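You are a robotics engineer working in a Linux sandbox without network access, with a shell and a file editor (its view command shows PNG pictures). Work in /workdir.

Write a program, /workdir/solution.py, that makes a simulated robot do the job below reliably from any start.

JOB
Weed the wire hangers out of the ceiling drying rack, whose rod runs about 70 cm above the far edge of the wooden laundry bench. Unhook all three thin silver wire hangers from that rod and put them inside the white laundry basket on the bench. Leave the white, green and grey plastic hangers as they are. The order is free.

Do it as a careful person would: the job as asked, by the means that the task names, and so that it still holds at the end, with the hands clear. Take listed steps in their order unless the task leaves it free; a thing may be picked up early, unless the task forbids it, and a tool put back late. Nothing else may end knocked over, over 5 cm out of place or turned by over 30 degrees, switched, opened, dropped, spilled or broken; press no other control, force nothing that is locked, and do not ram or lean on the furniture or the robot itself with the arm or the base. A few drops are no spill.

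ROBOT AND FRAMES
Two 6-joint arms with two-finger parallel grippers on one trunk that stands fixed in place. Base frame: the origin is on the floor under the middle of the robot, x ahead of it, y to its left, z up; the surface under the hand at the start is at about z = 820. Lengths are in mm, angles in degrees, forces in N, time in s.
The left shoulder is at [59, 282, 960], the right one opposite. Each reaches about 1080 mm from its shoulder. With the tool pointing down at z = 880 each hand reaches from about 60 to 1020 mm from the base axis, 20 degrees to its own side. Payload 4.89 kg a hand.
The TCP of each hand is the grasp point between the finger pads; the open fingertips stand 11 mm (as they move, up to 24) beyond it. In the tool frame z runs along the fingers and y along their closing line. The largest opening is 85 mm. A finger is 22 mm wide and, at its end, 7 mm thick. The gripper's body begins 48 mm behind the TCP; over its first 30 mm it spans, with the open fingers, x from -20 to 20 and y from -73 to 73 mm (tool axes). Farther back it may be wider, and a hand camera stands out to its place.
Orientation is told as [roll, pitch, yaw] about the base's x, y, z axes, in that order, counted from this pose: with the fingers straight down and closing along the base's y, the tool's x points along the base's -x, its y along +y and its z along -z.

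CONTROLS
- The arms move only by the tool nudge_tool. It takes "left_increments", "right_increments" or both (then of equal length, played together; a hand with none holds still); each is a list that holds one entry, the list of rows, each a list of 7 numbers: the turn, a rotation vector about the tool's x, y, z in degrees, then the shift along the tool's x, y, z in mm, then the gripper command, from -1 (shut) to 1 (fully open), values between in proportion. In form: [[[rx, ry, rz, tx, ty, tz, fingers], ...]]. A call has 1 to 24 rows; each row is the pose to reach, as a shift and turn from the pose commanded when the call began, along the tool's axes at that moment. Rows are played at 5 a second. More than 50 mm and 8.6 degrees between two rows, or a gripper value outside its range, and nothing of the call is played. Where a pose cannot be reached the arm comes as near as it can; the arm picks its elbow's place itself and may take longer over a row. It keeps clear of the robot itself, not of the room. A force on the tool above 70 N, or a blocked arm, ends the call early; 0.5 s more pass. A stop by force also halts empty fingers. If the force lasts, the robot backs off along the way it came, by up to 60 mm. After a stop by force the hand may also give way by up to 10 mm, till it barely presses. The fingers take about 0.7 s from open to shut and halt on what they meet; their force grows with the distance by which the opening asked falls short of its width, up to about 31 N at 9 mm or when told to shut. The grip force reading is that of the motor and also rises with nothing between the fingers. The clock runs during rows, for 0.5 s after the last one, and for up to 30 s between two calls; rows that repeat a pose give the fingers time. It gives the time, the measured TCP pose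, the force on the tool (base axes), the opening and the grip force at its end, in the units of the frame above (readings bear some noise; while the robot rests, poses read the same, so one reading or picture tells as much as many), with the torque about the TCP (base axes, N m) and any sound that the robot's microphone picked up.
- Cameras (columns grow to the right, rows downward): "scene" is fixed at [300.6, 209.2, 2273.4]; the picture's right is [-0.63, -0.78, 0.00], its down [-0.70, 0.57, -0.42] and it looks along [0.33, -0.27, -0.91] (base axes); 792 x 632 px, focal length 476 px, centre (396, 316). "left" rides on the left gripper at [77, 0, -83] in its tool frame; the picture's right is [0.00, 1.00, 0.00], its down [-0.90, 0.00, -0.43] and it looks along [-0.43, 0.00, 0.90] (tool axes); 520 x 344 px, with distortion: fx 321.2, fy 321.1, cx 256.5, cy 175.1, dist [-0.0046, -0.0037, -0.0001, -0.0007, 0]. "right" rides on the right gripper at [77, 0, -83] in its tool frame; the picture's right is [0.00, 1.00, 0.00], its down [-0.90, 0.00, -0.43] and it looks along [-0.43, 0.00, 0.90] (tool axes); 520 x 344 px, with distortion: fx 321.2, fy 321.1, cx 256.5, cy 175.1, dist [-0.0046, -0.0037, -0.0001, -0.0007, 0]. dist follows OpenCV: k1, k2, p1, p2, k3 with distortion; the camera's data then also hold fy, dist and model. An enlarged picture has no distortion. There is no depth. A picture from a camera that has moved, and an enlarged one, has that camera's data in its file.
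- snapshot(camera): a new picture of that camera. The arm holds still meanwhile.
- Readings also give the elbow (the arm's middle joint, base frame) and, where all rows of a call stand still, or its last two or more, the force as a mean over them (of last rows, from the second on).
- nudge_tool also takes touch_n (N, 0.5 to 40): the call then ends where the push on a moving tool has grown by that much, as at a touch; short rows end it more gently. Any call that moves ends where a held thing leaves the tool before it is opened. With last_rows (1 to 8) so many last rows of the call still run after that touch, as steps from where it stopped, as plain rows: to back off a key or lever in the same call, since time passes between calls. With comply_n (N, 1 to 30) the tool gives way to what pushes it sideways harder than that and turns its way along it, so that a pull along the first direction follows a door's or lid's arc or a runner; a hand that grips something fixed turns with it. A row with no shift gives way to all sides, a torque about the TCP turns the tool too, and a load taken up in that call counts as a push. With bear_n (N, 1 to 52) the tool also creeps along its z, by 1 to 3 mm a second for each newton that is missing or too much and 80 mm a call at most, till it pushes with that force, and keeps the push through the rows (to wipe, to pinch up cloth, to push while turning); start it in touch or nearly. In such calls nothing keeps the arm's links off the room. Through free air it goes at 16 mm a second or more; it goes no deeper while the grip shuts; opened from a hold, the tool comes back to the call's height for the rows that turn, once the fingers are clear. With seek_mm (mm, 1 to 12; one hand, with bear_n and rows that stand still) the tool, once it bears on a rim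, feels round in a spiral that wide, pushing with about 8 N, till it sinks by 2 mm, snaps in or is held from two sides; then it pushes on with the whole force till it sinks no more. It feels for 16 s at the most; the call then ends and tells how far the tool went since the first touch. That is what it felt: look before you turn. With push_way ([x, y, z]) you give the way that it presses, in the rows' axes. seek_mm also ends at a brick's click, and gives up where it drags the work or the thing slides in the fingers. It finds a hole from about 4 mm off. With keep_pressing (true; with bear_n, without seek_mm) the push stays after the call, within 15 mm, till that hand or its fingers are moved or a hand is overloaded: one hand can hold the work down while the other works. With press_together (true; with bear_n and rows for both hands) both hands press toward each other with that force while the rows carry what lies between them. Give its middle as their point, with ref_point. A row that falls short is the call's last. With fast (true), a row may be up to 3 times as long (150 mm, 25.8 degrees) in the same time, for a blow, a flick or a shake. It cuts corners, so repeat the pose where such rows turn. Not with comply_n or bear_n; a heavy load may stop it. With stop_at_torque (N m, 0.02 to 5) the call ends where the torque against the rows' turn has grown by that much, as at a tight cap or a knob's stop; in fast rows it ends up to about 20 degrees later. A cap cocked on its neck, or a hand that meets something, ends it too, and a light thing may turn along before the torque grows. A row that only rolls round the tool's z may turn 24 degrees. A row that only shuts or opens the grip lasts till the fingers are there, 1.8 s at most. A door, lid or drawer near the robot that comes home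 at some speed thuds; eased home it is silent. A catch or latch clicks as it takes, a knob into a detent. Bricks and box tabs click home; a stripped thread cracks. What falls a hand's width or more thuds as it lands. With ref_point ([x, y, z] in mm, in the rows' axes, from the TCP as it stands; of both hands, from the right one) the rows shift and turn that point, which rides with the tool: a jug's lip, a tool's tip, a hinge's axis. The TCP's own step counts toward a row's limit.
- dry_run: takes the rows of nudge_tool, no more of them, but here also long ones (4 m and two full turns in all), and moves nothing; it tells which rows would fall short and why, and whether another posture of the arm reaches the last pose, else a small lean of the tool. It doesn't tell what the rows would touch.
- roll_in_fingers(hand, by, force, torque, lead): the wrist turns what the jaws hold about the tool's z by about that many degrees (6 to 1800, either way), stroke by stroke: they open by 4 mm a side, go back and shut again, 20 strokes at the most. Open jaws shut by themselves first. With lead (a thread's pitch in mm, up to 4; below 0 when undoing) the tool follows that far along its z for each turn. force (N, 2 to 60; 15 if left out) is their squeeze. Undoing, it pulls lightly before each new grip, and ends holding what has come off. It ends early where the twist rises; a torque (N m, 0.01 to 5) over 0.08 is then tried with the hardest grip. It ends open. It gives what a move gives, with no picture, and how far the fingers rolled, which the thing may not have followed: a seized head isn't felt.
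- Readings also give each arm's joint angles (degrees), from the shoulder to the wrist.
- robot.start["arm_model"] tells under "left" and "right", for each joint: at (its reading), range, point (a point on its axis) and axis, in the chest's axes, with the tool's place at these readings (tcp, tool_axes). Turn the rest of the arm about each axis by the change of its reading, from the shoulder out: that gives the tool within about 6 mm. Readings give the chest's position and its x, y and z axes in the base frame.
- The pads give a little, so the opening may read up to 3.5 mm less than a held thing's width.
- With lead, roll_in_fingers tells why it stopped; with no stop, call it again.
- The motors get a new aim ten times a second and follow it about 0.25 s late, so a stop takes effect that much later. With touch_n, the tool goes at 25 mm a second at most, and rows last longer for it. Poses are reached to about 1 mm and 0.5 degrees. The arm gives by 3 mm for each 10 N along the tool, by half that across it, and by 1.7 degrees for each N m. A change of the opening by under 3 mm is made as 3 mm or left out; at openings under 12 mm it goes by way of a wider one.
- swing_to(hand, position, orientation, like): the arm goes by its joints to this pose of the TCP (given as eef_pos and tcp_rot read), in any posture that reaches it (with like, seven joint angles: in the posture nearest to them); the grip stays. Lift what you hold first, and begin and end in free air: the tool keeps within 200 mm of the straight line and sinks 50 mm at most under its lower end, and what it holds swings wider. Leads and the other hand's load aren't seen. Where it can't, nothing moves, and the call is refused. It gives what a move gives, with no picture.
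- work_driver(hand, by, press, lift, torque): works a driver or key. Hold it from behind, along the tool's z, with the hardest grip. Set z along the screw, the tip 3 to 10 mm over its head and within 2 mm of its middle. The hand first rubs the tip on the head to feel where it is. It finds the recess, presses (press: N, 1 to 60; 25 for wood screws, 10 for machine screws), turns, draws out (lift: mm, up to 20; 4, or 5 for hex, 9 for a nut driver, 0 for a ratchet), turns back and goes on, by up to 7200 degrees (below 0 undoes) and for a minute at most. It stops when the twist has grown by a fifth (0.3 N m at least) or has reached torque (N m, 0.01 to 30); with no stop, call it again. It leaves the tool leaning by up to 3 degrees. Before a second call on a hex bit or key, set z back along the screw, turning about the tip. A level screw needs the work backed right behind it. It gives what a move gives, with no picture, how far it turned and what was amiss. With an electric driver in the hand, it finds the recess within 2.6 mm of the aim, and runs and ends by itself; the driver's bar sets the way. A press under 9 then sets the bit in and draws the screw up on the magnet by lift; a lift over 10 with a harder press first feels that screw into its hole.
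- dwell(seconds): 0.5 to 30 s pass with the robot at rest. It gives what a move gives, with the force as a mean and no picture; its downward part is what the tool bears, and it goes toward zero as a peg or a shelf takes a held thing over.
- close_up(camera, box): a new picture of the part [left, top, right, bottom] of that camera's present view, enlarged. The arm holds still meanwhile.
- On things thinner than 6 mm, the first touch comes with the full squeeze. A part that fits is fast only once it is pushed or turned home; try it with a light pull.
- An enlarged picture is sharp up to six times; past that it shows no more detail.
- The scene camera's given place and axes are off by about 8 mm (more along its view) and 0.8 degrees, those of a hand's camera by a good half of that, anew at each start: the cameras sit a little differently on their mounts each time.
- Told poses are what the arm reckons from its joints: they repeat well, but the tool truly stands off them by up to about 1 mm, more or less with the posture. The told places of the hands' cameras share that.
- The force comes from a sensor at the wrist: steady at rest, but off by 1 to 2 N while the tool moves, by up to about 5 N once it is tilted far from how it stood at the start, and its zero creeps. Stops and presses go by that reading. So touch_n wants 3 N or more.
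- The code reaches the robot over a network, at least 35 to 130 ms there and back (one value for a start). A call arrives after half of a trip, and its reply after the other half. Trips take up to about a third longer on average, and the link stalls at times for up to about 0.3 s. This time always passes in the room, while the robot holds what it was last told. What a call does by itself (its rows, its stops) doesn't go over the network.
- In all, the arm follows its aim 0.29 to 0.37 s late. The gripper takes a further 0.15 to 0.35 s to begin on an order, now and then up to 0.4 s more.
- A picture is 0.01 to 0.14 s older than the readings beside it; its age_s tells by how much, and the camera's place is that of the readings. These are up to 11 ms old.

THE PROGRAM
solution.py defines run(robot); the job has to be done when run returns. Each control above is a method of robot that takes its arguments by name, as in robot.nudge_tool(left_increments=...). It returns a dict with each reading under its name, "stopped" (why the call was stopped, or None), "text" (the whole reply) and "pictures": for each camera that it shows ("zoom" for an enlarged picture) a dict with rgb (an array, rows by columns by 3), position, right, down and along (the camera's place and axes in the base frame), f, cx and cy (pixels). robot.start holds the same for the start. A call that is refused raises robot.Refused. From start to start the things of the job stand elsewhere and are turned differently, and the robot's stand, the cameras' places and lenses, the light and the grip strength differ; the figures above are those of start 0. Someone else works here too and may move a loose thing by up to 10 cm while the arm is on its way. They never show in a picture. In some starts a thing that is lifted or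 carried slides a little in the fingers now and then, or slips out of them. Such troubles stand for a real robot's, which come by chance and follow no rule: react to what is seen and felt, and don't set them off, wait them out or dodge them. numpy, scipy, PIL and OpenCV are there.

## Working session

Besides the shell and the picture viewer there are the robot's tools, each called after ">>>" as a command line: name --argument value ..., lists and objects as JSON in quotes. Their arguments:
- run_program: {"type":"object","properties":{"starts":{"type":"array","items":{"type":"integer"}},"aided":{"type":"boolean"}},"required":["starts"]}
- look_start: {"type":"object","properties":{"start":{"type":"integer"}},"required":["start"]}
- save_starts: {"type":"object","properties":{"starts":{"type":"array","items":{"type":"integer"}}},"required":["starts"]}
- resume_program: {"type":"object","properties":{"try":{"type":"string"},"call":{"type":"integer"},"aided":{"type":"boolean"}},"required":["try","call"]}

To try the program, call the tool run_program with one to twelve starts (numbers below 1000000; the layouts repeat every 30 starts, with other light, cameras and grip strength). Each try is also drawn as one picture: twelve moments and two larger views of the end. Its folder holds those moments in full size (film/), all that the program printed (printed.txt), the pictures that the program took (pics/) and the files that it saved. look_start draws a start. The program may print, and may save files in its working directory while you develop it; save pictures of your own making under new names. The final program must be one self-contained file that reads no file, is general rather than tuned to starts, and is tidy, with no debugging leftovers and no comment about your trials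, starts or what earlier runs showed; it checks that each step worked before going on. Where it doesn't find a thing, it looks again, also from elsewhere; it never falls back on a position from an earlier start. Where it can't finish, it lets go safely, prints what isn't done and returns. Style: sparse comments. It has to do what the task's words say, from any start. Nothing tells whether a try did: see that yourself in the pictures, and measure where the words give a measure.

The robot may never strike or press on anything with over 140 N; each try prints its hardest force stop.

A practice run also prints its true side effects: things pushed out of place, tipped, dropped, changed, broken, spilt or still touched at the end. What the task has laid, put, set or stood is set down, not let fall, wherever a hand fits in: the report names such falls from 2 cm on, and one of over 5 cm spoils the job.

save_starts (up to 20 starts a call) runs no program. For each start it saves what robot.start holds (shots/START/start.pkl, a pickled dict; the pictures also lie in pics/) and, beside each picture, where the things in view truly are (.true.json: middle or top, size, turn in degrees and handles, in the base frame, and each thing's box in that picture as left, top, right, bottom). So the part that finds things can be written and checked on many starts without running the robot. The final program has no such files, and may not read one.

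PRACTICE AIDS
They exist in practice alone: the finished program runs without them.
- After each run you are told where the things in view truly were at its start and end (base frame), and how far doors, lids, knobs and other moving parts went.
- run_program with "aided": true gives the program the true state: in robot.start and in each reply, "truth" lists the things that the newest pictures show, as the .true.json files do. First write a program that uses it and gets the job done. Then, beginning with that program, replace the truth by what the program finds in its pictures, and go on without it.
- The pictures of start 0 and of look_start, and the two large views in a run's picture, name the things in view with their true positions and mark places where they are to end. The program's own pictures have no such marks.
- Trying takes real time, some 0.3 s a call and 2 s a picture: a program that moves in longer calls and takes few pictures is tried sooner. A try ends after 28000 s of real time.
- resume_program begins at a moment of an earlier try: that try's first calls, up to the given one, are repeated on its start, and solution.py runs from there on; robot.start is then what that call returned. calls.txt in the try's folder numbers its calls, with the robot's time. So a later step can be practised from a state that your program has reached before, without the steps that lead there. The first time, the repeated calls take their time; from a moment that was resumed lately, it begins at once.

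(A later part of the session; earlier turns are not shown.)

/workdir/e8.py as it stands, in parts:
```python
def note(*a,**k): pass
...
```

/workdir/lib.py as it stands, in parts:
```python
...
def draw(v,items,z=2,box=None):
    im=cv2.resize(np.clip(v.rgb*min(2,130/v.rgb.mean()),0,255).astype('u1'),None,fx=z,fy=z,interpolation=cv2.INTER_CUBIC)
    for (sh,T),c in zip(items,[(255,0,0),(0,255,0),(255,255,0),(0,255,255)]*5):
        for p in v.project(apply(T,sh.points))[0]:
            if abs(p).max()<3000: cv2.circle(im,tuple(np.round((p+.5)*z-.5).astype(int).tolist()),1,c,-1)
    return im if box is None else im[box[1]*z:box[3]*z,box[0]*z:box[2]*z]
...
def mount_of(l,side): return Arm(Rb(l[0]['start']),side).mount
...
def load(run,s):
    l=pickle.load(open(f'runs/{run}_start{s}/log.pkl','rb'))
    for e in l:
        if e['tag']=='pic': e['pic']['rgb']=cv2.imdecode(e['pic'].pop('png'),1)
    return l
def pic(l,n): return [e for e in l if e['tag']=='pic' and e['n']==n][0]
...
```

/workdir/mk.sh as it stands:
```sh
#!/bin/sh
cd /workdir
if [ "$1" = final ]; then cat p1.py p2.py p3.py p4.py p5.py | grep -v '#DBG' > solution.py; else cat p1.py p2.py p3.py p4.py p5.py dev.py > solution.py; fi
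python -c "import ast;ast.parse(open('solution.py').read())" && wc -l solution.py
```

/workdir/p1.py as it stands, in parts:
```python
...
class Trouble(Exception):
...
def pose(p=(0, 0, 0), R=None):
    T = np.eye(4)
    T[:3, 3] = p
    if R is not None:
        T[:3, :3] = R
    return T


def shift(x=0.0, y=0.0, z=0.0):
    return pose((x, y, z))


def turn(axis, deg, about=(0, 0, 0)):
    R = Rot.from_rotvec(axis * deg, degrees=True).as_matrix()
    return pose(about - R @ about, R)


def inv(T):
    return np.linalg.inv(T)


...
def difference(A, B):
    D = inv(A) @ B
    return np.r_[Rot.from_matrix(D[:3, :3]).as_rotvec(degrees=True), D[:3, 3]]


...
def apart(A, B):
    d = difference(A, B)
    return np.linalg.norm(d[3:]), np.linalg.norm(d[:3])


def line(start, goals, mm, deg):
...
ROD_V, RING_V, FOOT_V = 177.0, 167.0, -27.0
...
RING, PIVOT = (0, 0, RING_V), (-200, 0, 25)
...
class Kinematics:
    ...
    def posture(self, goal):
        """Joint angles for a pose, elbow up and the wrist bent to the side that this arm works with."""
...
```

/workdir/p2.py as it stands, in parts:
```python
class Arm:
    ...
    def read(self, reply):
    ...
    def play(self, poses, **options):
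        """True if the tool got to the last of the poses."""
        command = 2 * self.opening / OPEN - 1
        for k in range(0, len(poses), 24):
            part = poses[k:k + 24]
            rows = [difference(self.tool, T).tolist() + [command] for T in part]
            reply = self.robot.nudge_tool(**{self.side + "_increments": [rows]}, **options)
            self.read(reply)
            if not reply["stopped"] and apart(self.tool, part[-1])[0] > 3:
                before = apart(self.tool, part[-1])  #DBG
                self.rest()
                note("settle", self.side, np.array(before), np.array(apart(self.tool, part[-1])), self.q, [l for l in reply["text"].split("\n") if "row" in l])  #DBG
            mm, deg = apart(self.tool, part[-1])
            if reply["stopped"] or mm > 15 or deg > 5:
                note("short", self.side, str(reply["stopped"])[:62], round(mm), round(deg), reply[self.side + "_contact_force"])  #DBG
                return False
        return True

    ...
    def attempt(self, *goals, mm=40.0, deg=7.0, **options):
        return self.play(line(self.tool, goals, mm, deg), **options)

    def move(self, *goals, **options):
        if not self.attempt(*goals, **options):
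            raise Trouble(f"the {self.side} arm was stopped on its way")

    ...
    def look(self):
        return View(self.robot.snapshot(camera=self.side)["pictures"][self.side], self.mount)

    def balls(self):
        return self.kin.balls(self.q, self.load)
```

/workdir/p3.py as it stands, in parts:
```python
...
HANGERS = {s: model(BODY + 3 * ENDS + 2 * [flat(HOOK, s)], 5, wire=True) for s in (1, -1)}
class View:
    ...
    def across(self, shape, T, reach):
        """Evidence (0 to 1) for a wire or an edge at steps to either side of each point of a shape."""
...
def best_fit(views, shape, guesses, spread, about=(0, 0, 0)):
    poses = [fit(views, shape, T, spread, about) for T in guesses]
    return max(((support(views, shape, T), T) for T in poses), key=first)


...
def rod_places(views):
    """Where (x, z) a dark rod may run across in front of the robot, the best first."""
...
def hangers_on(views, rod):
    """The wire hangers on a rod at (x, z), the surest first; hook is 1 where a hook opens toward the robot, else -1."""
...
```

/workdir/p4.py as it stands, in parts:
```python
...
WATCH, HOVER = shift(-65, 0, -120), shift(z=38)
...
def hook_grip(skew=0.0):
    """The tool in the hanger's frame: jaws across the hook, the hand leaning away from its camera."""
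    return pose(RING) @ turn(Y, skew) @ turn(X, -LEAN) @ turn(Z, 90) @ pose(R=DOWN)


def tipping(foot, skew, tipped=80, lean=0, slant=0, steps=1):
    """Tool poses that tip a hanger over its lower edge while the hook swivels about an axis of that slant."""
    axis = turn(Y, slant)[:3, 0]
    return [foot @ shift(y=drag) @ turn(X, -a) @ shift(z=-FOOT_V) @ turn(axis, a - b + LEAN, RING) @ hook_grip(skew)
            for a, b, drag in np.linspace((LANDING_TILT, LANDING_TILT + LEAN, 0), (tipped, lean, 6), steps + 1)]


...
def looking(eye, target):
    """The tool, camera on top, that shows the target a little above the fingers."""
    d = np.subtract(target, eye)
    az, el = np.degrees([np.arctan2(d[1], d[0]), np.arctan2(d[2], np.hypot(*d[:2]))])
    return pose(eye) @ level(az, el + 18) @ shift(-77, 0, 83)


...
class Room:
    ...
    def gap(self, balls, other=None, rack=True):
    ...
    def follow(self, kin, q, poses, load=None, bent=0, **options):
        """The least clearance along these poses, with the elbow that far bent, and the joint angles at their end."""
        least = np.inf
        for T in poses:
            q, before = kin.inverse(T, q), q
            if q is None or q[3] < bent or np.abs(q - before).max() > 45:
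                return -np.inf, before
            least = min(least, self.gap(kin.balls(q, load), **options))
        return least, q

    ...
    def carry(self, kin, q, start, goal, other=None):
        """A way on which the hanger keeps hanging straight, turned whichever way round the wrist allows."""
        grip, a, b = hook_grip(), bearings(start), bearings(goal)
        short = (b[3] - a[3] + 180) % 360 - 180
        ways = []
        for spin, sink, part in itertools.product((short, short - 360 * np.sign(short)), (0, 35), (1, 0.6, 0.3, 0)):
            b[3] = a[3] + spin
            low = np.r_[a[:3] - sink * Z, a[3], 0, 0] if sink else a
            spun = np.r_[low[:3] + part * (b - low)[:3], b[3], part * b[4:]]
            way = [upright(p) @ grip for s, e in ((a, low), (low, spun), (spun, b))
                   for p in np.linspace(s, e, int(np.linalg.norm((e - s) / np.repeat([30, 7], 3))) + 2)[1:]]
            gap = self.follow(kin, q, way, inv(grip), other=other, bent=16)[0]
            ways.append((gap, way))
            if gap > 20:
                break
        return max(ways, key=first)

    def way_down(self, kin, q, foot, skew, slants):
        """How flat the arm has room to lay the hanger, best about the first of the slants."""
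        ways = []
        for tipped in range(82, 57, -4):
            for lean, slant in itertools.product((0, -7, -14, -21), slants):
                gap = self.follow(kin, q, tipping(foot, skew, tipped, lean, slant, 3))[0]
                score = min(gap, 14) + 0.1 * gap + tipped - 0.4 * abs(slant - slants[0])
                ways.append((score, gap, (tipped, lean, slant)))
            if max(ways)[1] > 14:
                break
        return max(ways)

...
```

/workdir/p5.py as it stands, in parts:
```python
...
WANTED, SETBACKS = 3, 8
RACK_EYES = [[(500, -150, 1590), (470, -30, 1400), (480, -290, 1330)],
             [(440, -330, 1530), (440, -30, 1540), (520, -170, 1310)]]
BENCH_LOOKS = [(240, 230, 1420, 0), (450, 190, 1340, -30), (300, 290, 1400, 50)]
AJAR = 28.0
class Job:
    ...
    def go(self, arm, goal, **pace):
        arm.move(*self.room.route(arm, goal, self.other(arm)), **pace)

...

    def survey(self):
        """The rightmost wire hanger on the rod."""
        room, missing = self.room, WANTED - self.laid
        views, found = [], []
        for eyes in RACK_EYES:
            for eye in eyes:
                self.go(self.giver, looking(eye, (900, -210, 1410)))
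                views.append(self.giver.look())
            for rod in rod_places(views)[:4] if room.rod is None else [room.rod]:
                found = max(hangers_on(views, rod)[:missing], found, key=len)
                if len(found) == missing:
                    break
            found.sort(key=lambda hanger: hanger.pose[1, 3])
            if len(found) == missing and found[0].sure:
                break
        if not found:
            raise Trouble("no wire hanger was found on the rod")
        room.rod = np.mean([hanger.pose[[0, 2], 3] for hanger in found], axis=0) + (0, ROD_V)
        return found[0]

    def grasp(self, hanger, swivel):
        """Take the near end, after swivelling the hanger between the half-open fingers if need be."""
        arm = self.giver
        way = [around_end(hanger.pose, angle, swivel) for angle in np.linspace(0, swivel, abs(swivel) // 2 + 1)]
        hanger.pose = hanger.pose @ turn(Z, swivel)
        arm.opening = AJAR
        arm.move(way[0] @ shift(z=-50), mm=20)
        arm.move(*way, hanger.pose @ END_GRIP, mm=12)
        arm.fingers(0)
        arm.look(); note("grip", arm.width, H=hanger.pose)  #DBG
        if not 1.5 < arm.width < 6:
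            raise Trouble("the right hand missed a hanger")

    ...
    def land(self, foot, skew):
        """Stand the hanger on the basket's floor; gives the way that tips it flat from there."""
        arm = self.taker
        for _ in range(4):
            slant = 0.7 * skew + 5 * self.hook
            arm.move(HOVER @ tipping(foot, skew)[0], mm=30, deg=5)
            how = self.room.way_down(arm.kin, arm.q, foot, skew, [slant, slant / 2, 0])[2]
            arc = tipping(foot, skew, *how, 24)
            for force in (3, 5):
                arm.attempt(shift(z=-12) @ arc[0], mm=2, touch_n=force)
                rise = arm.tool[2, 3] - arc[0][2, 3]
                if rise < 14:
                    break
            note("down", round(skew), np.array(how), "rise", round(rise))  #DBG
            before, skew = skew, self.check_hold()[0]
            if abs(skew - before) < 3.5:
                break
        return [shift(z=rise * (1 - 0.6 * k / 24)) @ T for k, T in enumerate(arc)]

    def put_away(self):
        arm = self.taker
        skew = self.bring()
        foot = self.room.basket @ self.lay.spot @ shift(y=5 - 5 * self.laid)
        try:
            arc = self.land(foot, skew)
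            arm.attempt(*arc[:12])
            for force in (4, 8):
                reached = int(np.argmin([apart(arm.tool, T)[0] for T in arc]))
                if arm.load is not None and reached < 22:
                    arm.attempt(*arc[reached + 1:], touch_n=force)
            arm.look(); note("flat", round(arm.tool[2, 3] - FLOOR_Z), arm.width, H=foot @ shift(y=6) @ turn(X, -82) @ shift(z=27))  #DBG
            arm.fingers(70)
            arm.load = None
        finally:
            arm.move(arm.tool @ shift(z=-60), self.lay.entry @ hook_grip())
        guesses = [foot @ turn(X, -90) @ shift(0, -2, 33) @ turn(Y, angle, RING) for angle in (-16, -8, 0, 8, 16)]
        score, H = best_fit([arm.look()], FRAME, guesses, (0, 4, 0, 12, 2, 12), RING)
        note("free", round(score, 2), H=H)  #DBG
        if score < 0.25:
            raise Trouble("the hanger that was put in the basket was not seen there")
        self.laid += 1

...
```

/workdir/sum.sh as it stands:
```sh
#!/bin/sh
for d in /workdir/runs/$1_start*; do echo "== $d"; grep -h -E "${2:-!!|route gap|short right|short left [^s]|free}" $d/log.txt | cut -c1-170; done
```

```bash
cd /workdir && cat > ed.py <<'E'
def sub(f,a,b,n=1):
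    s=open(f).read(); assert s.count(a)>=1,(f,a); open(f,'w').write(s.replace(a,b) if n==0 else s.replace(a,b,n))
def between(f,a,b,new):
    s=open(f).read(); i=s.index(a); j=s.index(b,i) if b else len(s); open(f,'w').write(s[:i]+new+s[j:])
E
python - <<'E'
from ed import *
between('p2.py','            if not reply["stopped"] and apart','            if reply["stopped"] or','''            mm, deg = apart(self.tool, part[-1])
            if not reply["stopped"] and mm > 5: note("settle", self.side, round(mm), self.q, [l for l in reply["text"].split("\\n") if "row" in l])  #DBG
''')
between('p5.py','RACK_EYES =','BENCH_LOOKS','''RACK_EYES = [[(500, -150, 1590), (480, -60, 1385), (480, -285, 1330)],
             [(480, -265, 1520), (490, -110, 1500), (490, -25, 1325)]]
''')
between('p5.py','    def survey(','    def grasp(','''    def survey(self):
        """The rightmost wire hanger on the rod."""
        arm, room, missing = self.giver, self.room, WANTED - self.laid
        views, found = [], []
        for eyes in RACK_EYES:
            for goal in (looking(eye, (900, -210, 1410)) for eye in eyes):
                q = arm.kin.posture(goal)
                if q is not None and room.gap(arm.kin.balls(q)) > 5:
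                    self.go(arm, goal)
                    views.append(arm.look())
            if len(views) < 2:
                continue
            for rod in rod_places(views)[:4] if room.rod is None else [room.rod]:
                found = max(hangers_on(views, rod)[:missing], found, key=len)
                if len(found) == missing:
                    break
            if found:
                found.sort(key=lambda hanger: hanger.pose[1, 3])
                room.rod = np.mean([hanger.pose[[0, 2], 3] for hanger in found], axis=0) + (0, ROD_V)
            if len(found) == missing and found[0].sure:
                break
        if not found:
            raise Trouble("no wire hanger was found on the rod")
        return found[0]

''')
sub('p4.py','other=other, bent=16)[0]','other=other, bent=16)[0]')
sub('p4.py','''        least = np.inf
        for T in poses:''','''        least, bent = np.inf, min(bent, q[3] - 1)
        for T in poses:''')
sub('p4.py','    def way_down(','''    def landing_skew(self, arm, foot, skew):
        """The skew nearest to the grip's own with which the arm reaches the floor."""
        for change in sorted(range(-24, 25, 3), key=abs):
            landing = tipping(foot, skew + change)[0]
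            if self.follow(arm.kin, arm.q, line(arm.tool, [HOVER @ landing, landing], 40, 7), bent=12)[0] > 0:
                return skew + change
        raise Trouble("the floor of the basket is out of reach")

    def way_down(''')
sub('p5.py','''            slant = 0.7 * skew + 5 * self.hook
''','''            note("skew", round(skew))  #DBG
            skew = self.room.landing_skew(arm, foot, skew)
            slant = 0.7 * skew + 5 * self.hook
''')
sub('p5.py','''            arm.load = None
        finally:
            arm.move(arm.tool @ shift(z=-60), self.lay.entry @ hook_grip())
''','''            arm.load = None
            arm.attempt(arm.tool @ shift(z=-60))
        finally:
            arm.move(self.lay.entry @ hook_grip())
''')
E
./mk.sh
```

```text
996 solution.py
```

>>> run_program --starts '[31,20,23,25,26,27,41,42]' --aided true

```text
start 31: the program ran to its end; ended at 369 s after 156 calls; force stops 0; side effects: none; picture: runs/025_start31/film.png
truly, at the start (base frame, mm): wire hanger middle [940.0, -397.0, 1409.0], turned 4.0 degrees; laundry basket middle [357.0, -420.0, 955.0], turned 89.0 degrees; wire hanger middle [940.0, -311.0, 1409.0], turned 163.0 degrees; wire hanger middle [940.0, -241.0, 1409.0], turned -17.0 degrees; plastic hanger middle [592.0, 415.0, 823.0], turned -90.0 degrees; sponge middle [300.0, 300.0, 836.0]
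truly, at the end (base frame, mm): wire hanger middle [330.0, -395.0, 826.0], turned 89.0 degrees; laundry basket middle [358.0, -416.0, 955.0], turned 89.0 degrees; wire hanger middle [332.0, -402.0, 830.0], turned -87.0 degrees; wire hanger middle [346.0, -398.0, 834.0], turned 91.0 degrees
truly, parts that move: right rack extension slides from -190 (shut) to 120 (open) mm: 0 at the start, 0 to 0 on the way, 0 at the end; peg jaw turns from 0 (shut) to 16 (open) degrees: -0 at the start, -0 to -0 on the way, -0 at the end; peg jaw turns from 0 (shut) to 16 (open) degrees: -0 at the start, -0 to -0 on the way, -0 at the end; peg jaw turns from 0 (shut) to 16 (open) degrees: -0 at the start, -0 to -0 on the way, -0 at the end; peg jaw turns from 0 (shut) to 16 (open) degrees: -0 at the start, -0 to -0 on the way, -0 at the end; peg jaw turns from 0 (shut) to 16 (open) degrees: -0 at the start, -0 to -0 on the way, -0 at the end; peg jaw turns from 0 (shut) to 16 (open) degrees: -0 at the start, -0 to -0 on the way, -0 at the end; peg jaw turns from 0 (shut) to 16 (open) degrees: -0 at the start, -0 to -0 on the way, -0 at the end
Done: 3 of 3 wire hangers were laid in the basket.

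start 20: the program ran to its end; ended at 360 s after 143 calls; force stops 0; side effects: none; picture: runs/025_start20/film.png
truly, at the start (base frame, mm): wire hanger middle [940.0, -397.0, 1409.0], turned 4.0 degrees; laundry basket middle [380.0, -205.0, 955.0], turned -90.0 degrees; wire hanger middle [940.0, -311.0, 1409.0], turned 163.0 degrees; wire hanger middle [940.0, -241.0, 1409.0], turned -17.0 degrees; plastic hanger middle [592.0, 415.0, 823.0], turned -90.0 degrees; plastic hanger middle [940.0, 289.0, 1410.0], turned 3.0 degrees; sponge middle [300.0, 300.0, 836.0]
truly, at the end (base frame, mm): wire hanger middle [352.0, -206.0, 826.0], turned 87.0 degrees; laundry basket middle [380.0, -205.0, 955.0], turned -90.0 degrees; wire hanger middle [353.0, -221.0, 830.0], turned -95.0 degrees; wire hanger middle [367.0, -213.0, 834.0], turned 86.0 degrees
truly, parts that move: right rack extension slides from -190 (shut) to 120 (open) mm: 0 at the start, 0 to 0 on the way, 0 at the end; peg jaw turns from 0 (shut) to 16 (open) degrees: -0 at the start, -0 to -0 on the way, -0 at the end; peg jaw turns from 0 (shut) to 16 (open) degrees: -0 at the start, -0 to -0 on the way, -0 at the end; peg jaw turns from 0 (shut) to 16 (open) degrees: -0 at the start, -0 to -0 on the way, -0 at the end; peg jaw turns from 0 (shut) to 16 (open) degrees: -0 at the start, -0 to -0 on the way, -0 at the end; peg jaw turns from 0 (shut) to 16 (open) degrees: -0 at the start, -0 to -0 on the way, -0 at the end; peg jaw turns from 0 (shut) to 16 (open) degrees: -0 at the start, -0 to -0 on the way, -0 at the end; drying rack slides from 0 (shut) to 850 (open) mm: -0 at the start, -0 to -0 on the way, -0 at the end
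Done: 3 of 3 wire hangers were laid in the basket.

start 23: the program ran to its end; ended at 318 s after 148 calls; force stops 0; side effects: none; picture: runs/025_start23/film.png
truly, at the start (base frame, mm): wire hanger middle [940.0, -247.0, 1409.0], turned 4.0 degrees; laundry basket middle [362.0, -127.0, 955.0], turned 90.0 degrees; wire hanger middle [940.0, -160.0, 1409.0], turned 163.0 degrees; wire hanger middle [940.0, -91.0, 1409.0], turned -17.0 degrees
truly, at the end (base frame, mm): wire hanger middle [388.0, -129.0, 826.0], turned -89.0 degrees; laundry basket middle [362.0, -127.0, 955.0], turned 90.0 degrees; wire hanger middle [387.0, -125.0, 830.0], turned 92.0 degrees; wire hanger middle [372.0, -133.0, 834.0], turned -84.0 degrees
truly, parts that move: right rack extension slides from -190 (shut) to 120 (open) mm: 0 at the start, 0 to 0 on the way, 0 at the end; sock clip turns from 0 (shut) to 30 (open) degrees: -0 at the start, -0 to -0 on the way, -0 at the end; sock clip turns from 0 (shut) to 30 (open) degrees: -0 at the start, -0 to -0 on the way, -0 at the end; sock clip turns from 0 (shut) to 30 (open) degrees: -0 at the start, -0 to -0 on the way, -0 at the end; peg jaw turns from 0 (shut) to 16 (open) degrees: -0 at the start, -0 to -0 on the way, -0 at the end; peg jaw turns from 0 (shut) to 16 (open) degrees: -0 at the start, -0 to -0 on the way, -0 at the end; peg jaw turns from 0 (shut) to 16 (open) degrees: -0 at the start, -0 to -0 on the way, -0 at the end; peg jaw turns from 0 (shut) to 16 (open) degrees: -0 at the start, -0 to -0 on the way, -0 at the end
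Setback: the left hand missed a hook.
Done: 3 of 3 wire hangers were laid in the basket.

start 25: the program ran to its end; ended at 353 s after 158 calls; force stops 0; side effects: none; picture: runs/025_start25/film.png
truly, at the start (base frame, mm): wire hanger middle [940.0, -197.0, 1409.0], turned 4.0 degrees; laundry basket middle [380.0, -111.0, 955.0], turned -90.0 degrees; wire hanger middle [940.0, -110.0, 1409.0], turned 163.0 degrees; wire hanger middle [940.0, -41.0, 1409.0], turned -17.0 degrees; clothes peg middle [692.0, -312.0, 825.0], turned -70.0 degrees; peg jaw middle [700.0, -314.0, 825.0], turned to -0.0 degrees (shut 0.0, open 16.0)
truly, at the end (base frame, mm): wire hanger middle [406.0, -117.0, 826.0], turned -81.0 degrees; laundry basket middle [380.0, -113.0, 955.0], turned -90.0 degrees; wire hanger middle [408.0, -118.0, 830.0], turned 92.0 degrees; wire hanger middle [389.0, -127.0, 834.0], turned -84.0 degrees
truly, parts that move: peg jaw turns from 0 (shut) to 16 (open) degrees: -0 at the start, -0 to -0 on the way, -0 at the end; right rack extension slides from -190 (shut) to 120 (open) mm: 0 at the start, 0 to 0 on the way, 0 at the end; sock clip turns from 0 (shut) to 30 (open) degrees: -0 at the start, -0 to -0 on the way, -0 at the end; sock clip turns from 0 (shut) to 30 (open) degrees: -0 at the start, -0 to -0 on the way, -0 at the end; sock clip turns from 0 (shut) to 30 (open) degrees: -0 at the start, -0 to -0 on the way, -0 at the end; peg jaw turns from 0 (shut) to 16 (open) degrees: -0 at the start, -0 to -0 on the way, -0 at the end; peg jaw turns from 0 (shut) to 16 (open) degrees: -0 at the start, -0 to -0 on the way, -0 at the end; peg jaw turns from 0 (shut) to 16 (open) degrees: -0 at the start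, -0 to -0 on the way, -0 at the end
Setback: the left hand missed a hook.
Done: 3 of 3 wire hangers were laid in the basket.

start 26: the program ran to its end; ended at 360 s after 150 calls; force stops 0; side effects: none; picture: runs/025_start26/film.png
truly, at the start (base frame, mm): wire hanger middle [940.0, -397.0, 1409.0], turned 4.0 degrees; laundry basket middle [380.0, -204.0, 955.0], turned -90.0 degrees; wire hanger middle [940.0, -311.0, 1409.0], turned 163.0 degrees; wire hanger middle [940.0, -241.0, 1409.0], turned -17.0 degrees; plastic hanger middle [592.0, 415.0, 823.0], turned -90.0 degrees; plastic hanger middle [940.0, 289.0, 1410.0], turned 3.0 degrees; sponge middle [300.0, 300.0, 836.0]
truly, at the end (base frame, mm): wire hanger middle [360.0, -217.0, 826.0], turned 79.0 degrees; laundry basket middle [380.0, -208.0, 955.0], turned -90.0 degrees; wire hanger middle [357.0, -214.0, 830.0], turned -98.0 degrees; wire hanger middle [364.0, -220.0, 834.0], turned 80.0 degrees
truly, parts that move: right rack extension slides from -190 (shut) to 120 (open) mm: 0 at the start, 0 to 0 on the way, 0 at the end; sock clip turns from 0 (shut) to 30 (open) degrees: -0 at the start, -0 to -0 on the way, -0 at the end; peg jaw turns from 0 (shut) to 16 (open) degrees: -0 at the start, -0 to -0 on the way, -0 at the end; peg jaw turns from 0 (shut) to 16 (open) degrees: -0 at the start, -0 to -0 on the way, -0 at the end; peg jaw turns from 0 (shut) to 16 (open) degrees: -0 at the start, -0 to -0 on the way, -0 at the end; peg jaw turns from 0 (shut) to 16 (open) degrees: -0 at the start, -0 to -0 on the way, -0 at the end; peg jaw turns from 0 (shut) to 16 (open) degrees: -0 at the start, -0 to -0 on the way, -0 at the end; peg jaw turns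 from 0 (shut) to 16 (open) degrees: -0 at the start, -0 to -0 on the way, -0 at the end
Done: 3 of 3 wire hangers were laid in the basket.

start 27: the program ran to its end; ended at 378 s after 154 calls; force stops 0; side effects: none; picture: runs/025_start27/film.png
truly, at the start (base frame, mm): wire hanger middle [940.0, -197.0, 1409.0], turned 4.0 degrees; laundry basket middle [380.0, -182.0, 955.0], turned -90.0 degrees; wire hanger middle [940.0, -110.0, 1409.0], turned 163.0 degrees; wire hanger middle [940.0, -41.0, 1409.0], turned -17.0 degrees; peg jaw middle [615.0, -424.0, 825.0], turned to -0.0 degrees (shut 0.0, open 16.0); clothes peg middle [609.0, -430.0, 825.0], turned -15.0 degrees
truly, at the end (base frame, mm): wire hanger middle [362.0, -167.0, 826.0], turned 94.0 degrees; laundry basket middle [380.0, -180.0, 955.0], turned -90.0 degrees; wire hanger middle [368.0, -188.0, 830.0], turned -102.0 degrees; wire hanger middle [361.0, -185.0, 834.0], turned 90.0 degrees
truly, parts that move: peg jaw turns from 0 (shut) to 16 (open) degrees: -0 at the start, -0 to -0 on the way, -0 at the end; right rack extension slides from -190 (shut) to 120 (open) mm: 0 at the start, 0 to 0 on the way, 0 at the end; peg jaw turns from 0 (shut) to 16 (open) degrees: -0 at the start, -0 to -0 on the way, -0 at the end; peg jaw turns from 0 (shut) to 16 (open) degrees: -0 at the start, -0 to -0 on the way, -0 at the end; peg jaw turns from 0 (shut) to 16 (open) degrees: -0 at the start, -0 to -0 on the way, -0 at the end; peg jaw turns from 0 (shut) to 16 (open) degrees: -0 at the start, -0 to -0 on the way, -0 at the end; peg jaw turns from 0 (shut) to 16 (open) degrees: -0 at the start, -0 to -0 on the way, -0 at the end; peg jaw turns from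 0 (shut) to 16 (open) degrees: -0 at the start, -0 to -0 on the way, -0 at the end
Done: 3 of 3 wire hangers were laid in the basket.

start 41: the program ran to its end; ended at 343 s after 150 calls; force stops 0; side effects: none; picture: runs/025_start41/film.png
truly, at the start (base frame, mm): wire hanger middle [940.0, -397.0, 1409.0], turned 4.0 degrees; laundry basket middle [407.0, -162.0, 955.0], turned 74.0 degrees; wire hanger middle [940.0, -311.0, 1409.0], turned 163.0 degrees; wire hanger middle [940.0, -241.0, 1409.0], turned -17.0 degrees; plastic hanger middle [592.0, 415.0, 823.0], turned -90.0 degrees; plastic hanger middle [940.0, 289.0, 1410.0], turned 3.0 degrees; sponge middle [300.0, 300.0, 836.0]
truly, at the end (base frame, mm): wire hanger middle [411.0, -155.0, 826.0], turned -106.0 degrees; laundry basket middle [408.0, -140.0, 955.0], turned 75.0 degrees; wire hanger middle [410.0, -144.0, 830.0], turned 62.0 degrees; wire hanger middle [432.0, -142.0, 855.0], turned -116.0 degrees
truly, parts that move: right rack extension slides from -190 (shut) to 120 (open) mm: 0 at the start, 0 to 0 on the way, 0 at the end; peg jaw turns from 0 (shut) to 16 (open) degrees: -0 at the start, -0 to -0 on the way, -0 at the end; peg jaw turns from 0 (shut) to 16 (open) degrees: -0 at the start, -0 to -0 on the way, -0 at the end; peg jaw turns from 0 (shut) to 16 (open) degrees: -0 at the start, -0 to -0 on the way, -0 at the end; peg jaw turns from 0 (shut) to 16 (open) degrees: -0 at the start, -0 to -0 on the way, -0 at the end; peg jaw turns from 0 (shut) to 16 (open) degrees: -0 at the start, -0 to -0 on the way, -0 at the end; peg jaw turns from 0 (shut) to 16 (open) degrees: -0 at the start, -0 to -0 on the way, -0 at the end; drying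 rack slides from 0 (shut) to 850 (open) mm: -0 at the start, -0 to -0 on the way, -0 at the end
Done: 3 of 3 wire hangers were laid in the basket.

start 42: the program ran to its end; ended at 319 s after 138 calls; force stops 0; side effects: none; picture: runs/025_start42/film.png
truly, at the start (base frame, mm): wire hanger middle [940.0, -197.0, 1409.0], turned 4.0 degrees; laundry basket middle [374.0, 107.0, 955.0], turned -91.0 degrees; wire hanger middle [940.0, -110.0, 1409.0], turned 163.0 degrees; wire hanger middle [940.0, -41.0, 1409.0], turned -17.0 degrees; clothes peg middle [609.0, -227.0, 825.0], turned -15.0 degrees; peg jaw middle [615.0, -221.0, 825.0], turned to -0.0 degrees (shut 0.0, open 16.0)
truly, at the end (base frame, mm): wire hanger middle [399.0, 102.0, 826.0], turned -90.0 degrees; laundry basket middle [374.0, 107.0, 955.0], turned -91.0 degrees; wire hanger middle [394.0, 107.0, 830.0], turned 89.0 degrees; wire hanger middle [383.0, 108.0, 834.0], turned -91.0 degrees
truly, parts that move: peg jaw turns from 0 (shut) to 16 (open) degrees: -0 at the start, -0 to -0 on the way, -0 at the end; right rack extension slides from -190 (shut) to 120 (open) mm: 0 at the start, 0 to 0 on the way, 0 at the end; sock clip turns from 0 (shut) to 30 (open) degrees: -0 at the start, -0 to -0 on the way, -0 at the end; sock clip turns from 0 (shut) to 30 (open) degrees: -0 at the start, -0 to -0 on the way, -0 at the end; sock clip turns from 0 (shut) to 30 (open) degrees: -0 at the start, -0 to -0 on the way, -0 at the end; peg jaw turns from 0 (shut) to 16 (open) degrees: -0 at the start, -0 to -0 on the way, -0 at the end; peg jaw turns from 0 (shut) to 16 (open) degrees: -0 at the start, -0 to -0 on the way, -0 at the end; peg jaw turns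 from 0 (shut) to 16 (open) degrees: -0 at the start, -0 to -0 on the way, -0 at the end
Done: 3 of 3 wire hangers were laid in the basket.
```

```bash
cd /workdir && grep -E '!!|settle|short|hold|skew|down|flat|free|basket' runs/025_start41/log.txt | cut -c1-175; for s in 23 25; do echo; grep -B3 -A4 'setback' runs/025_start$s/log.txt | cut -c1-175; done; ./sum.sh 025 'leant|settle|heard'
```

```text
  5    4.2 basket search [57. 30. 31. 42. 21. 27.] err [ 2.8 -1. ] 0.3
 38   89.5 hold 53.3 0.56 [ 0.4 -1.2  0.3 -0.7 -1.6  0.9] err [ 0.4  0.6 -2.3] 0.2 12 [1141.0, 1444.0]
 41   96.6 hold 53.3 0.67 [ 0.4 -1.7  0.   0.  -1.5  1.2] err [-0.7  0.7 -2.4] 0.4 31 [1099.0, 1504.0]
 41   96.6 basket check [50. 46. 24. 29.] err [ 1.5 -0.1] 0.4
 41   96.6 skew 2
 43  104.8 short left stopped in row 15 (left hand): the force on the tool changed b 22 1 [0.8, -0.4, 1.7]
 43  104.8 down 2 [82.   0.   6.2] rise 14
 44  104.8 hold 52.9 0.57 [ 2.   5.   0.5 -0.1 -2.2  0.5] err [ 3.6  0.8 -4.1] -0.2 8 [819.0, 1068.0]
 44  104.8 skew -5
 46  110.6 short left stopped in row 18 (left hand): the force on the tool changed b 16 0 [0.6, 0.4, -0.4]
 46  110.6 down -5 [82  0  0] rise 6
 47  110.6 hold 52.9 0.55 [ 2.   5.   0.5 -0.1 -2.2  0.5] err [ 3.6  0.8 -3.4] -0.1 7 [823.0, 1049.0]
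 49  120.7 short left stopped in row 13 (left hand): the force on the tool changed b 2 1 [-0.5, 0.5, -0.5]
 50  120.7 flat 32 52.2 err [ 11.2 -14.9   6.8] 7.4 93 [814.0, 897.0]
 54  126.8 free 0.6 err [-1.1 -2.2  4.4] -0.4 90 [824.0, 828.0]
 84  191.8 hold 53.3 0.58 [0.3 0.7 0.1 0.7 0.2 1.6] err [ 1.7 -0.  -1.7] 0.0 20 [1084.0, 1437.0]
 87  199.1 hold 53.3 0.67 [ 0.7 -0.   0.   0.7 -1.   0.9] err [ 0.1  0.4 -0.9] 0.3 31 [1100.0, 1506.0]
 87  199.1 basket check [49. 45. 24. 27.] err [ 1.2 -1.4] 0.5
 87  199.1 skew 0
 89  207.1 short left stopped in row 14 (left hand): the force on the tool changed b 24 0 [0.8, -0.2, -0.2]
 90  208.4 short left stopped in row 4 (left hand): the force on the tool changed by 25 0 [0.8, -0.6, 1.9]
 90  208.4 down 0 [ 82. -14.  -5.] rise 13
 91  208.4 hold 52.9 0.53 [ 1.  -5.4 -0.8  0.6 -1.   1.3] err [-2.2  0.3 -2.3] -0.3 8 [822.0, 1068.0]
 91  208.4 skew 5
 93  214.9 short left stopped in row 21 (left hand): the force on the tool changed b 10 0 [0.8, -0.2, 1.4]
 93  214.9 down 5 [ 82.  -14.   -1.2] rise 0
 94  214.9 hold 52.5 0.54 [ 0.8 -6.3 -1.1  1.1 -0.4  1.6] err [-3.6  0.3 -1.7] 0.5 7 [823.0, 1042.0]
 96  224.4 !! ['stopped in row 12 (left hand): the held thing left the tool; the commanded pose is now the measured one']
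 96  224.4 short left stopped in row 12 (left hand): the held thing left the tool; t 16 3 [0.4, -0.1, -0.9]
 97  224.4 flat 43 7.0 err [11.  14.8  9.4] 6.5 90 [824.0, 828.0]
 98  226.5 !! ['heard: thud']
101  230.9 free 0.48 err [-1.  -6.7  2.7] 0.0 90 [828.0, 832.0]
132  301.7 hold 53.3 0.58 [-0.2  1.1  0.7  0.4  0.   0.4] err [ 2.3 -0.4 -0.5] -0.8 19 [1093.0, 1440.0]
135  308.8 hold 52.9 0.63 [-0.3  4.1  0.7  0.4 -0.1  0.6] err [ 1.9  0.9 -2.3] -0.0 27 [1106.0, 1492.0]
135  308.8 basket check [50. 46. 25. 27.] err [ 0.9 -1. ] 0.5
135  308.8 skew -4
137  316.5 short left stopped in row 13 (left hand): the force on the tool changed b 27 0 [0.9, -0.1, 0.1]
138  317.9 short left stopped in row 4 (left hand): the force on the tool changed by 29 1 [0.9, -0.5, 0.0]
138  317.9 down -4 [82.   0.   1.1] rise 17
139  317.9 hold 52.2 0.47 [ 2.3  9.9  4.4  0.3  0.6 -0. ] err [ 2.7  0.5 -3.5] 0.1 8 [818.0, 1073.0]
139  317.9 skew -10
141  324.6 short left stopped in row 20 (left hand): the force on the tool changed b 12 0 [0.9, 0.4, 1.7]
141  324.6 down -10 [82.  0. -2.] rise 4
142  324.6 hold 52.2 0.49 [ 2.5 10.7  4.5 -0.1  0.2 -0.8] err [ 3.8  0.2 -2.9] -0.1 6 [823.0, 1042.0]
144  331.6 !! ['the left forearm leant on something, up to 7 N', 'stopped in row 7 (left hand): the held thing left the tool; the commanded pose is now the measured one']
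144  331.6 short left stopped in row 7 (left hand): the held thing left the tool; th 70 8 [0.1, -1.8, 0.2]
145  335.4 !! ['the left forearm leant on something, up to 51 N']
146  335.4 flat 30 38.9 err [ 0.7 13.2 -1.4] 1.5 90 [824.0, 828.0]
147  338.0 !! ['the left forearm leant on something, up to 8 N']
150  342.5 free 0.51 err [ 10.1  -2.  -19.1] -1.6 90 [828.0, 832.0]

110  252.2 route gap right 1.5890860524433155 -8.704073775921188
113  257.4 meet 0.68 76 [ -7.2  26.9  -2.1 -33.2 -11.1 -86.5] err [-48.  -10.8  83.6] 4.7 12 [1145.0, 1448.0]
117  261.6 near err [-45.5 -12.3  86.1] 4.8 12 [1144.0, 1448.0]
121  268.2 !! setback the left hand missed a hook
123  271.0 route gap right 9.01616746047403 5.211862445280985
126  273.6 meet 0.56 95 [ 0.1 -0.5 -0.1  0.3 -1.  -3.9] err [-0.5  0.5  3.6] 0.1 12 [1144.0, 1448.0]
130  277.2 near err [ 2.3 -0.2 -1.3] 0.0 12 [1144.0, 1448.0]
136  287.7 hold 53.3 0.58 [ 0.6  0.  -0.2 -0.4 -1.2 -0.7] err [ 2.   1.3 -2.2] 0.1 12 [1144.0, 1447.0]

 67  166.0 route gap right 0.27758051577155385 -8.0740788174121
 70  171.3 meet 0.61 74 [ -7.3  28.7  -1.6 -33.3  -9.7 -96.7] err [-46.3 -11.7  79.7] 4.3 16 [1116.0, 1446.0]
 74  175.9 near err [-47.  -12.1  73.9] 4.2 16 [1116.0, 1446.0]
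 78  182.9 !! setback the left hand missed a hook
 80  185.7 route gap right 9.463311341805046 6.532253477612727
 83  188.4 meet 0.56 102 [  1.1   4.    0.1  -1.    1.3 -19.4] err [-1.1  1.8  5.9] -0.1 16 [1118.0, 1446.0]
 87  192.3 near err [ 1.7  0.1 -0.9] -0.1 16 [1118.0, 1446.0]
 93  203.5 hold 53.2 0.53 [ 0.7 -1.2  0.1 -0.  -2.   1.7] err [ 1.7  0.3 -3.1] -0.4 16 [1118.0, 1444.0]
== /workdir/runs/025_start20
== /workdir/runs/025_start23
== /workdir/runs/025_start25
105  236.1 !! ['heard: thud', 'stopped in row 13 (left hand): the held thing left the tool; the commanded pose is now the measured one']
== /workdir/runs/025_start26
== /workdir/runs/025_start27
== /workdir/runs/025_start31
== /workdir/runs/025_start41
 98  226.5 !! ['heard: thud']
144  331.6 !! ['the left forearm leant on something, up to 7 N', 'stopped in row 7 (left hand): the held thing left the tool; the commanded pose is now the measured one']
145  335.4 !! ['the left forearm leant on something, up to 51 N']
147  338.0 !! ['the left forearm leant on something, up to 8 N']
== /workdir/runs/025_start42
```

```bash
cd /workdir && cat > u9.py <<'E'
from lib import *
from PIL import Image
ims=[]
for s,n in ((23,113),(25,70)):
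    l=load('025',s);m=mount_of(l,'left');v=View(pic(l,n)['pic'],m)
    i=[k for k,e in enumerate(l) if e['tag']=='pic' and e['n']==n][0];H=[e for e in l[i:] if e['tag']=='meet'][0]['H']
    ims.append(draw(v,[(HANGERS[1],H)],2)[:, :780]);print(v.across(HANGERS[1],H,8)[1].mean())
    print([round(View(p['pic'],m).across(HANGERS[1],e['H'],8)[1].mean(),2) for p,e in zip(l,l[1:]) if e['tag']=='meet'])
Image.fromarray(np.hstack(ims)).save('o.png')
l=load('025',41);m=mount_of(l,'left');B=[e['B'] for e in l if e['tag']=='basket check'][-1]
open('e9.py','w').write(f'''
def note(*a,**k): pass
def camera_mount(*a): return np.array({m.tolist()})
def run(robot):
    np.set_printoptions(precision=1,suppress=True)
    robot.start['pictures']={{'right':0,'left':0}};L=Arm(robot,'left');L.opening=0;g=hook_grip()
    L.load=inv(g)
    def see(t):
        v=L.look();sc,H=best_fit([v],HANGERS[HK],[L.tool@L.load@turn(Y,r,RING) for r in (0,-10,10)],(3,4,3,1,3,2),RING);L.load=inv(L.tool)@H
        print(t,robot.dwell(seconds=.5)['left_contact_force'],L.width,round(sc,2),difference(L.tool@inv(g)@pose(RING),H@pose(RING)),round(L.tool[2,3]))
        return np.degrees(np.arcsin(L.load[1, 2]))
    sk=see('a');H=L.tool@inv(hook_grip(sk))
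    for f in (0.66,0.33,0):
        print(L.attempt(shift(z=-0.5*abs(sk)*(1-f))@H@hook_grip(sk*f),mm=2,deg=1.5,touch_n=20),end=' ');see(f)
    for k in range(3):
        print(L.attempt(shift(z=-2)@L.tool,mm=1,touch_n=20),end=' ');see('down')
    L.attempt(shift(z=25)@L.tool,mm=5);see('up')
HK=1
''')
E
python u9.py; cat p1.py p2.py p3.py p4.py e9.py > solution.py
```

```text
0.7075220878268403
[0.71, 0.71, 0.71, 0.71]
0.7077084404565931
[0.72, 0.71, 0.72, 0.72]
```

View /workdir/o.png

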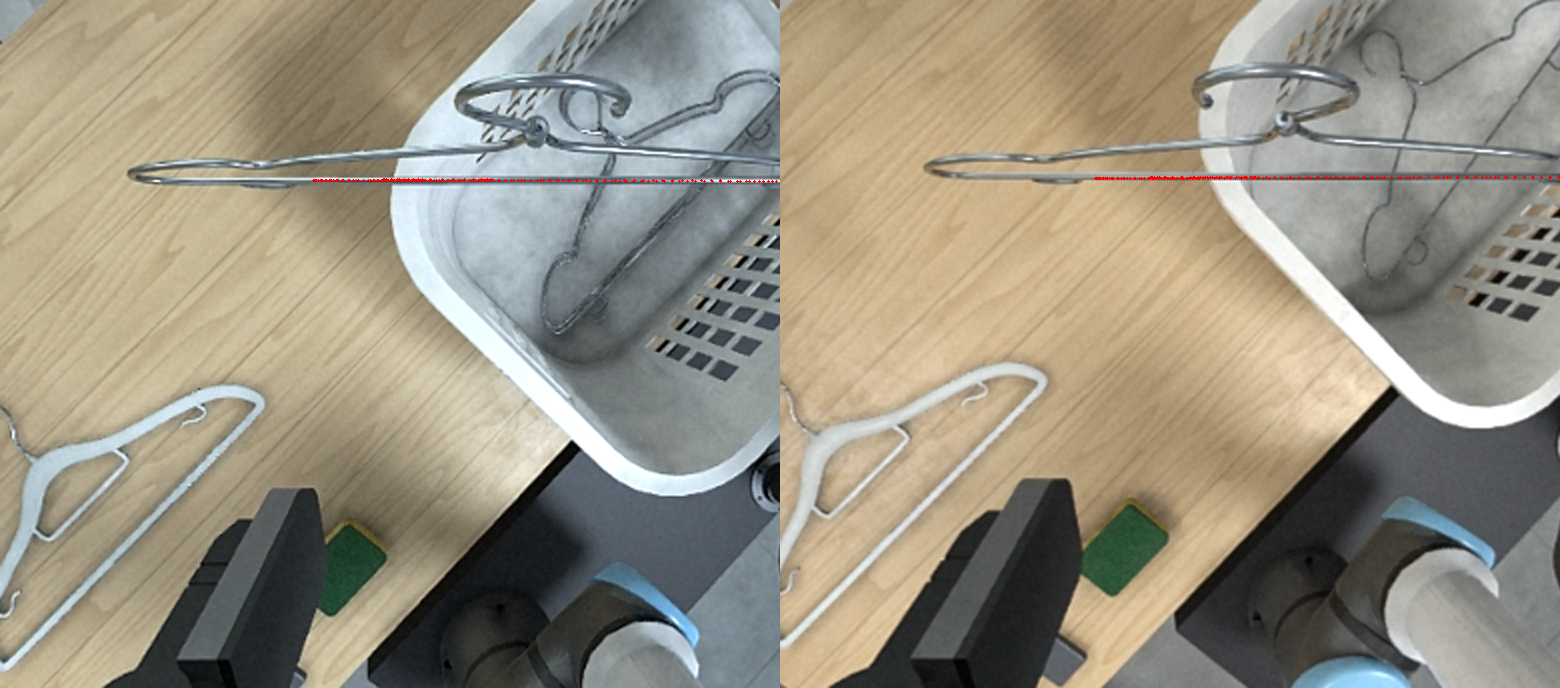

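>>> resume_program --try "025_start41" --call 142 --aided true

```text
start 41: the program ran to its end; ended at 346 s after 23 calls; force stops 0; side effects: wire hanger is still touched; picture: runs/026_start41/film.png
truly, at the start (base frame, mm): wire hanger middle [940.0, -397.0, 1409.0], turned 4.0 degrees; laundry basket middle [407.0, -162.0, 955.0], turned 74.0 degrees; wire hanger middle [940.0, -311.0, 1409.0], turned 163.0 degrees; wire hanger middle [940.0, -241.0, 1409.0], turned -17.0 degrees; plastic hanger middle [592.0, 415.0, 823.0], turned -90.0 degrees; plastic hanger middle [940.0, 289.0, 1410.0], turned 3.0 degrees; sponge middle [300.0, 300.0, 836.0]
truly, at the end (base frame, mm): wire hanger middle [426.0, -179.0, 826.0], turned -100.0 degrees; laundry basket middle [407.0, -162.0, 955.0], turned 74.0 degrees; wire hanger middle [415.0, -165.0, 830.0], turned 63.0 degrees; wire hanger middle [321.0, -136.0, 950.0], turned -101.0 degrees
truly, parts that move: right rack extension slides from -190 (shut) to 120 (open) mm: 0 at the start, 0 to 0 on the way, 0 at the end; peg jaw turns from 0 (shut) to 16 (open) degrees: -0 at the start, -0 to -0 on the way, -0 at the end; peg jaw turns from 0 (shut) to 16 (open) degrees: -0 at the start, -0 to -0 on the way, -0 at the end; peg jaw turns from 0 (shut) to 16 (open) degrees: -0 at the start, -0 to -0 on the way, -0 at the end; peg jaw turns from 0 (shut) to 16 (open) degrees: -0 at the start, -0 to -0 on the way, -0 at the end; peg jaw turns from 0 (shut) to 16 (open) degrees: -0 at the start, -0 to -0 on the way, -0 at the end; peg jaw turns from 0 (shut) to 16 (open) degrees: -0 at the start, -0 to -0 on the way, -0 at the end; drying rack slides from 0 (shut) to 850 (open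) mm: -0 at the start, -0 to -0 on the way, -0 at the end
a [1.0, 1.0, 1.0] 52.2 0.47 [ 2.3 10.6  4.5 -0.2  0.6 -0.1] 1020
True 0.66 [0.8, 0.1, 4.5] 52.5 0.47 [1.7 8.7 4.9 0.2 0.6 0.6] 1020
True 0.33 [1.6, 0.4, 6.3] 52.9 0.48 [0.6 8.2 6.5 1.3 1.4 3.3] 1018
True 0 [1.7, 0.9, 6.1] 53.3 0.5 [0.8 0.2 5.9 1.2 1.9 4.3] 1016
True down [2.3, 2.2, 11.6] 53.3 0.5 [0.9 0.  5.9 0.2 1.7 4.5] 1015
True down [3.1, 2.2, 15.9] 53.3 0.49 [ 0.8 -0.5  6.1 -0.1  1.   6. ] 1015
True down [3.2, 0.1, 18.8] 53.3 0.5 [ 0.6 -0.3  6.  -0.2  0.8  6.7] 1014
up [0.7, 0.1, -0.7] 53.3 0.48 [ 1.5 -1.4  5.7 -0.1  0.2  7. ] 1032
```

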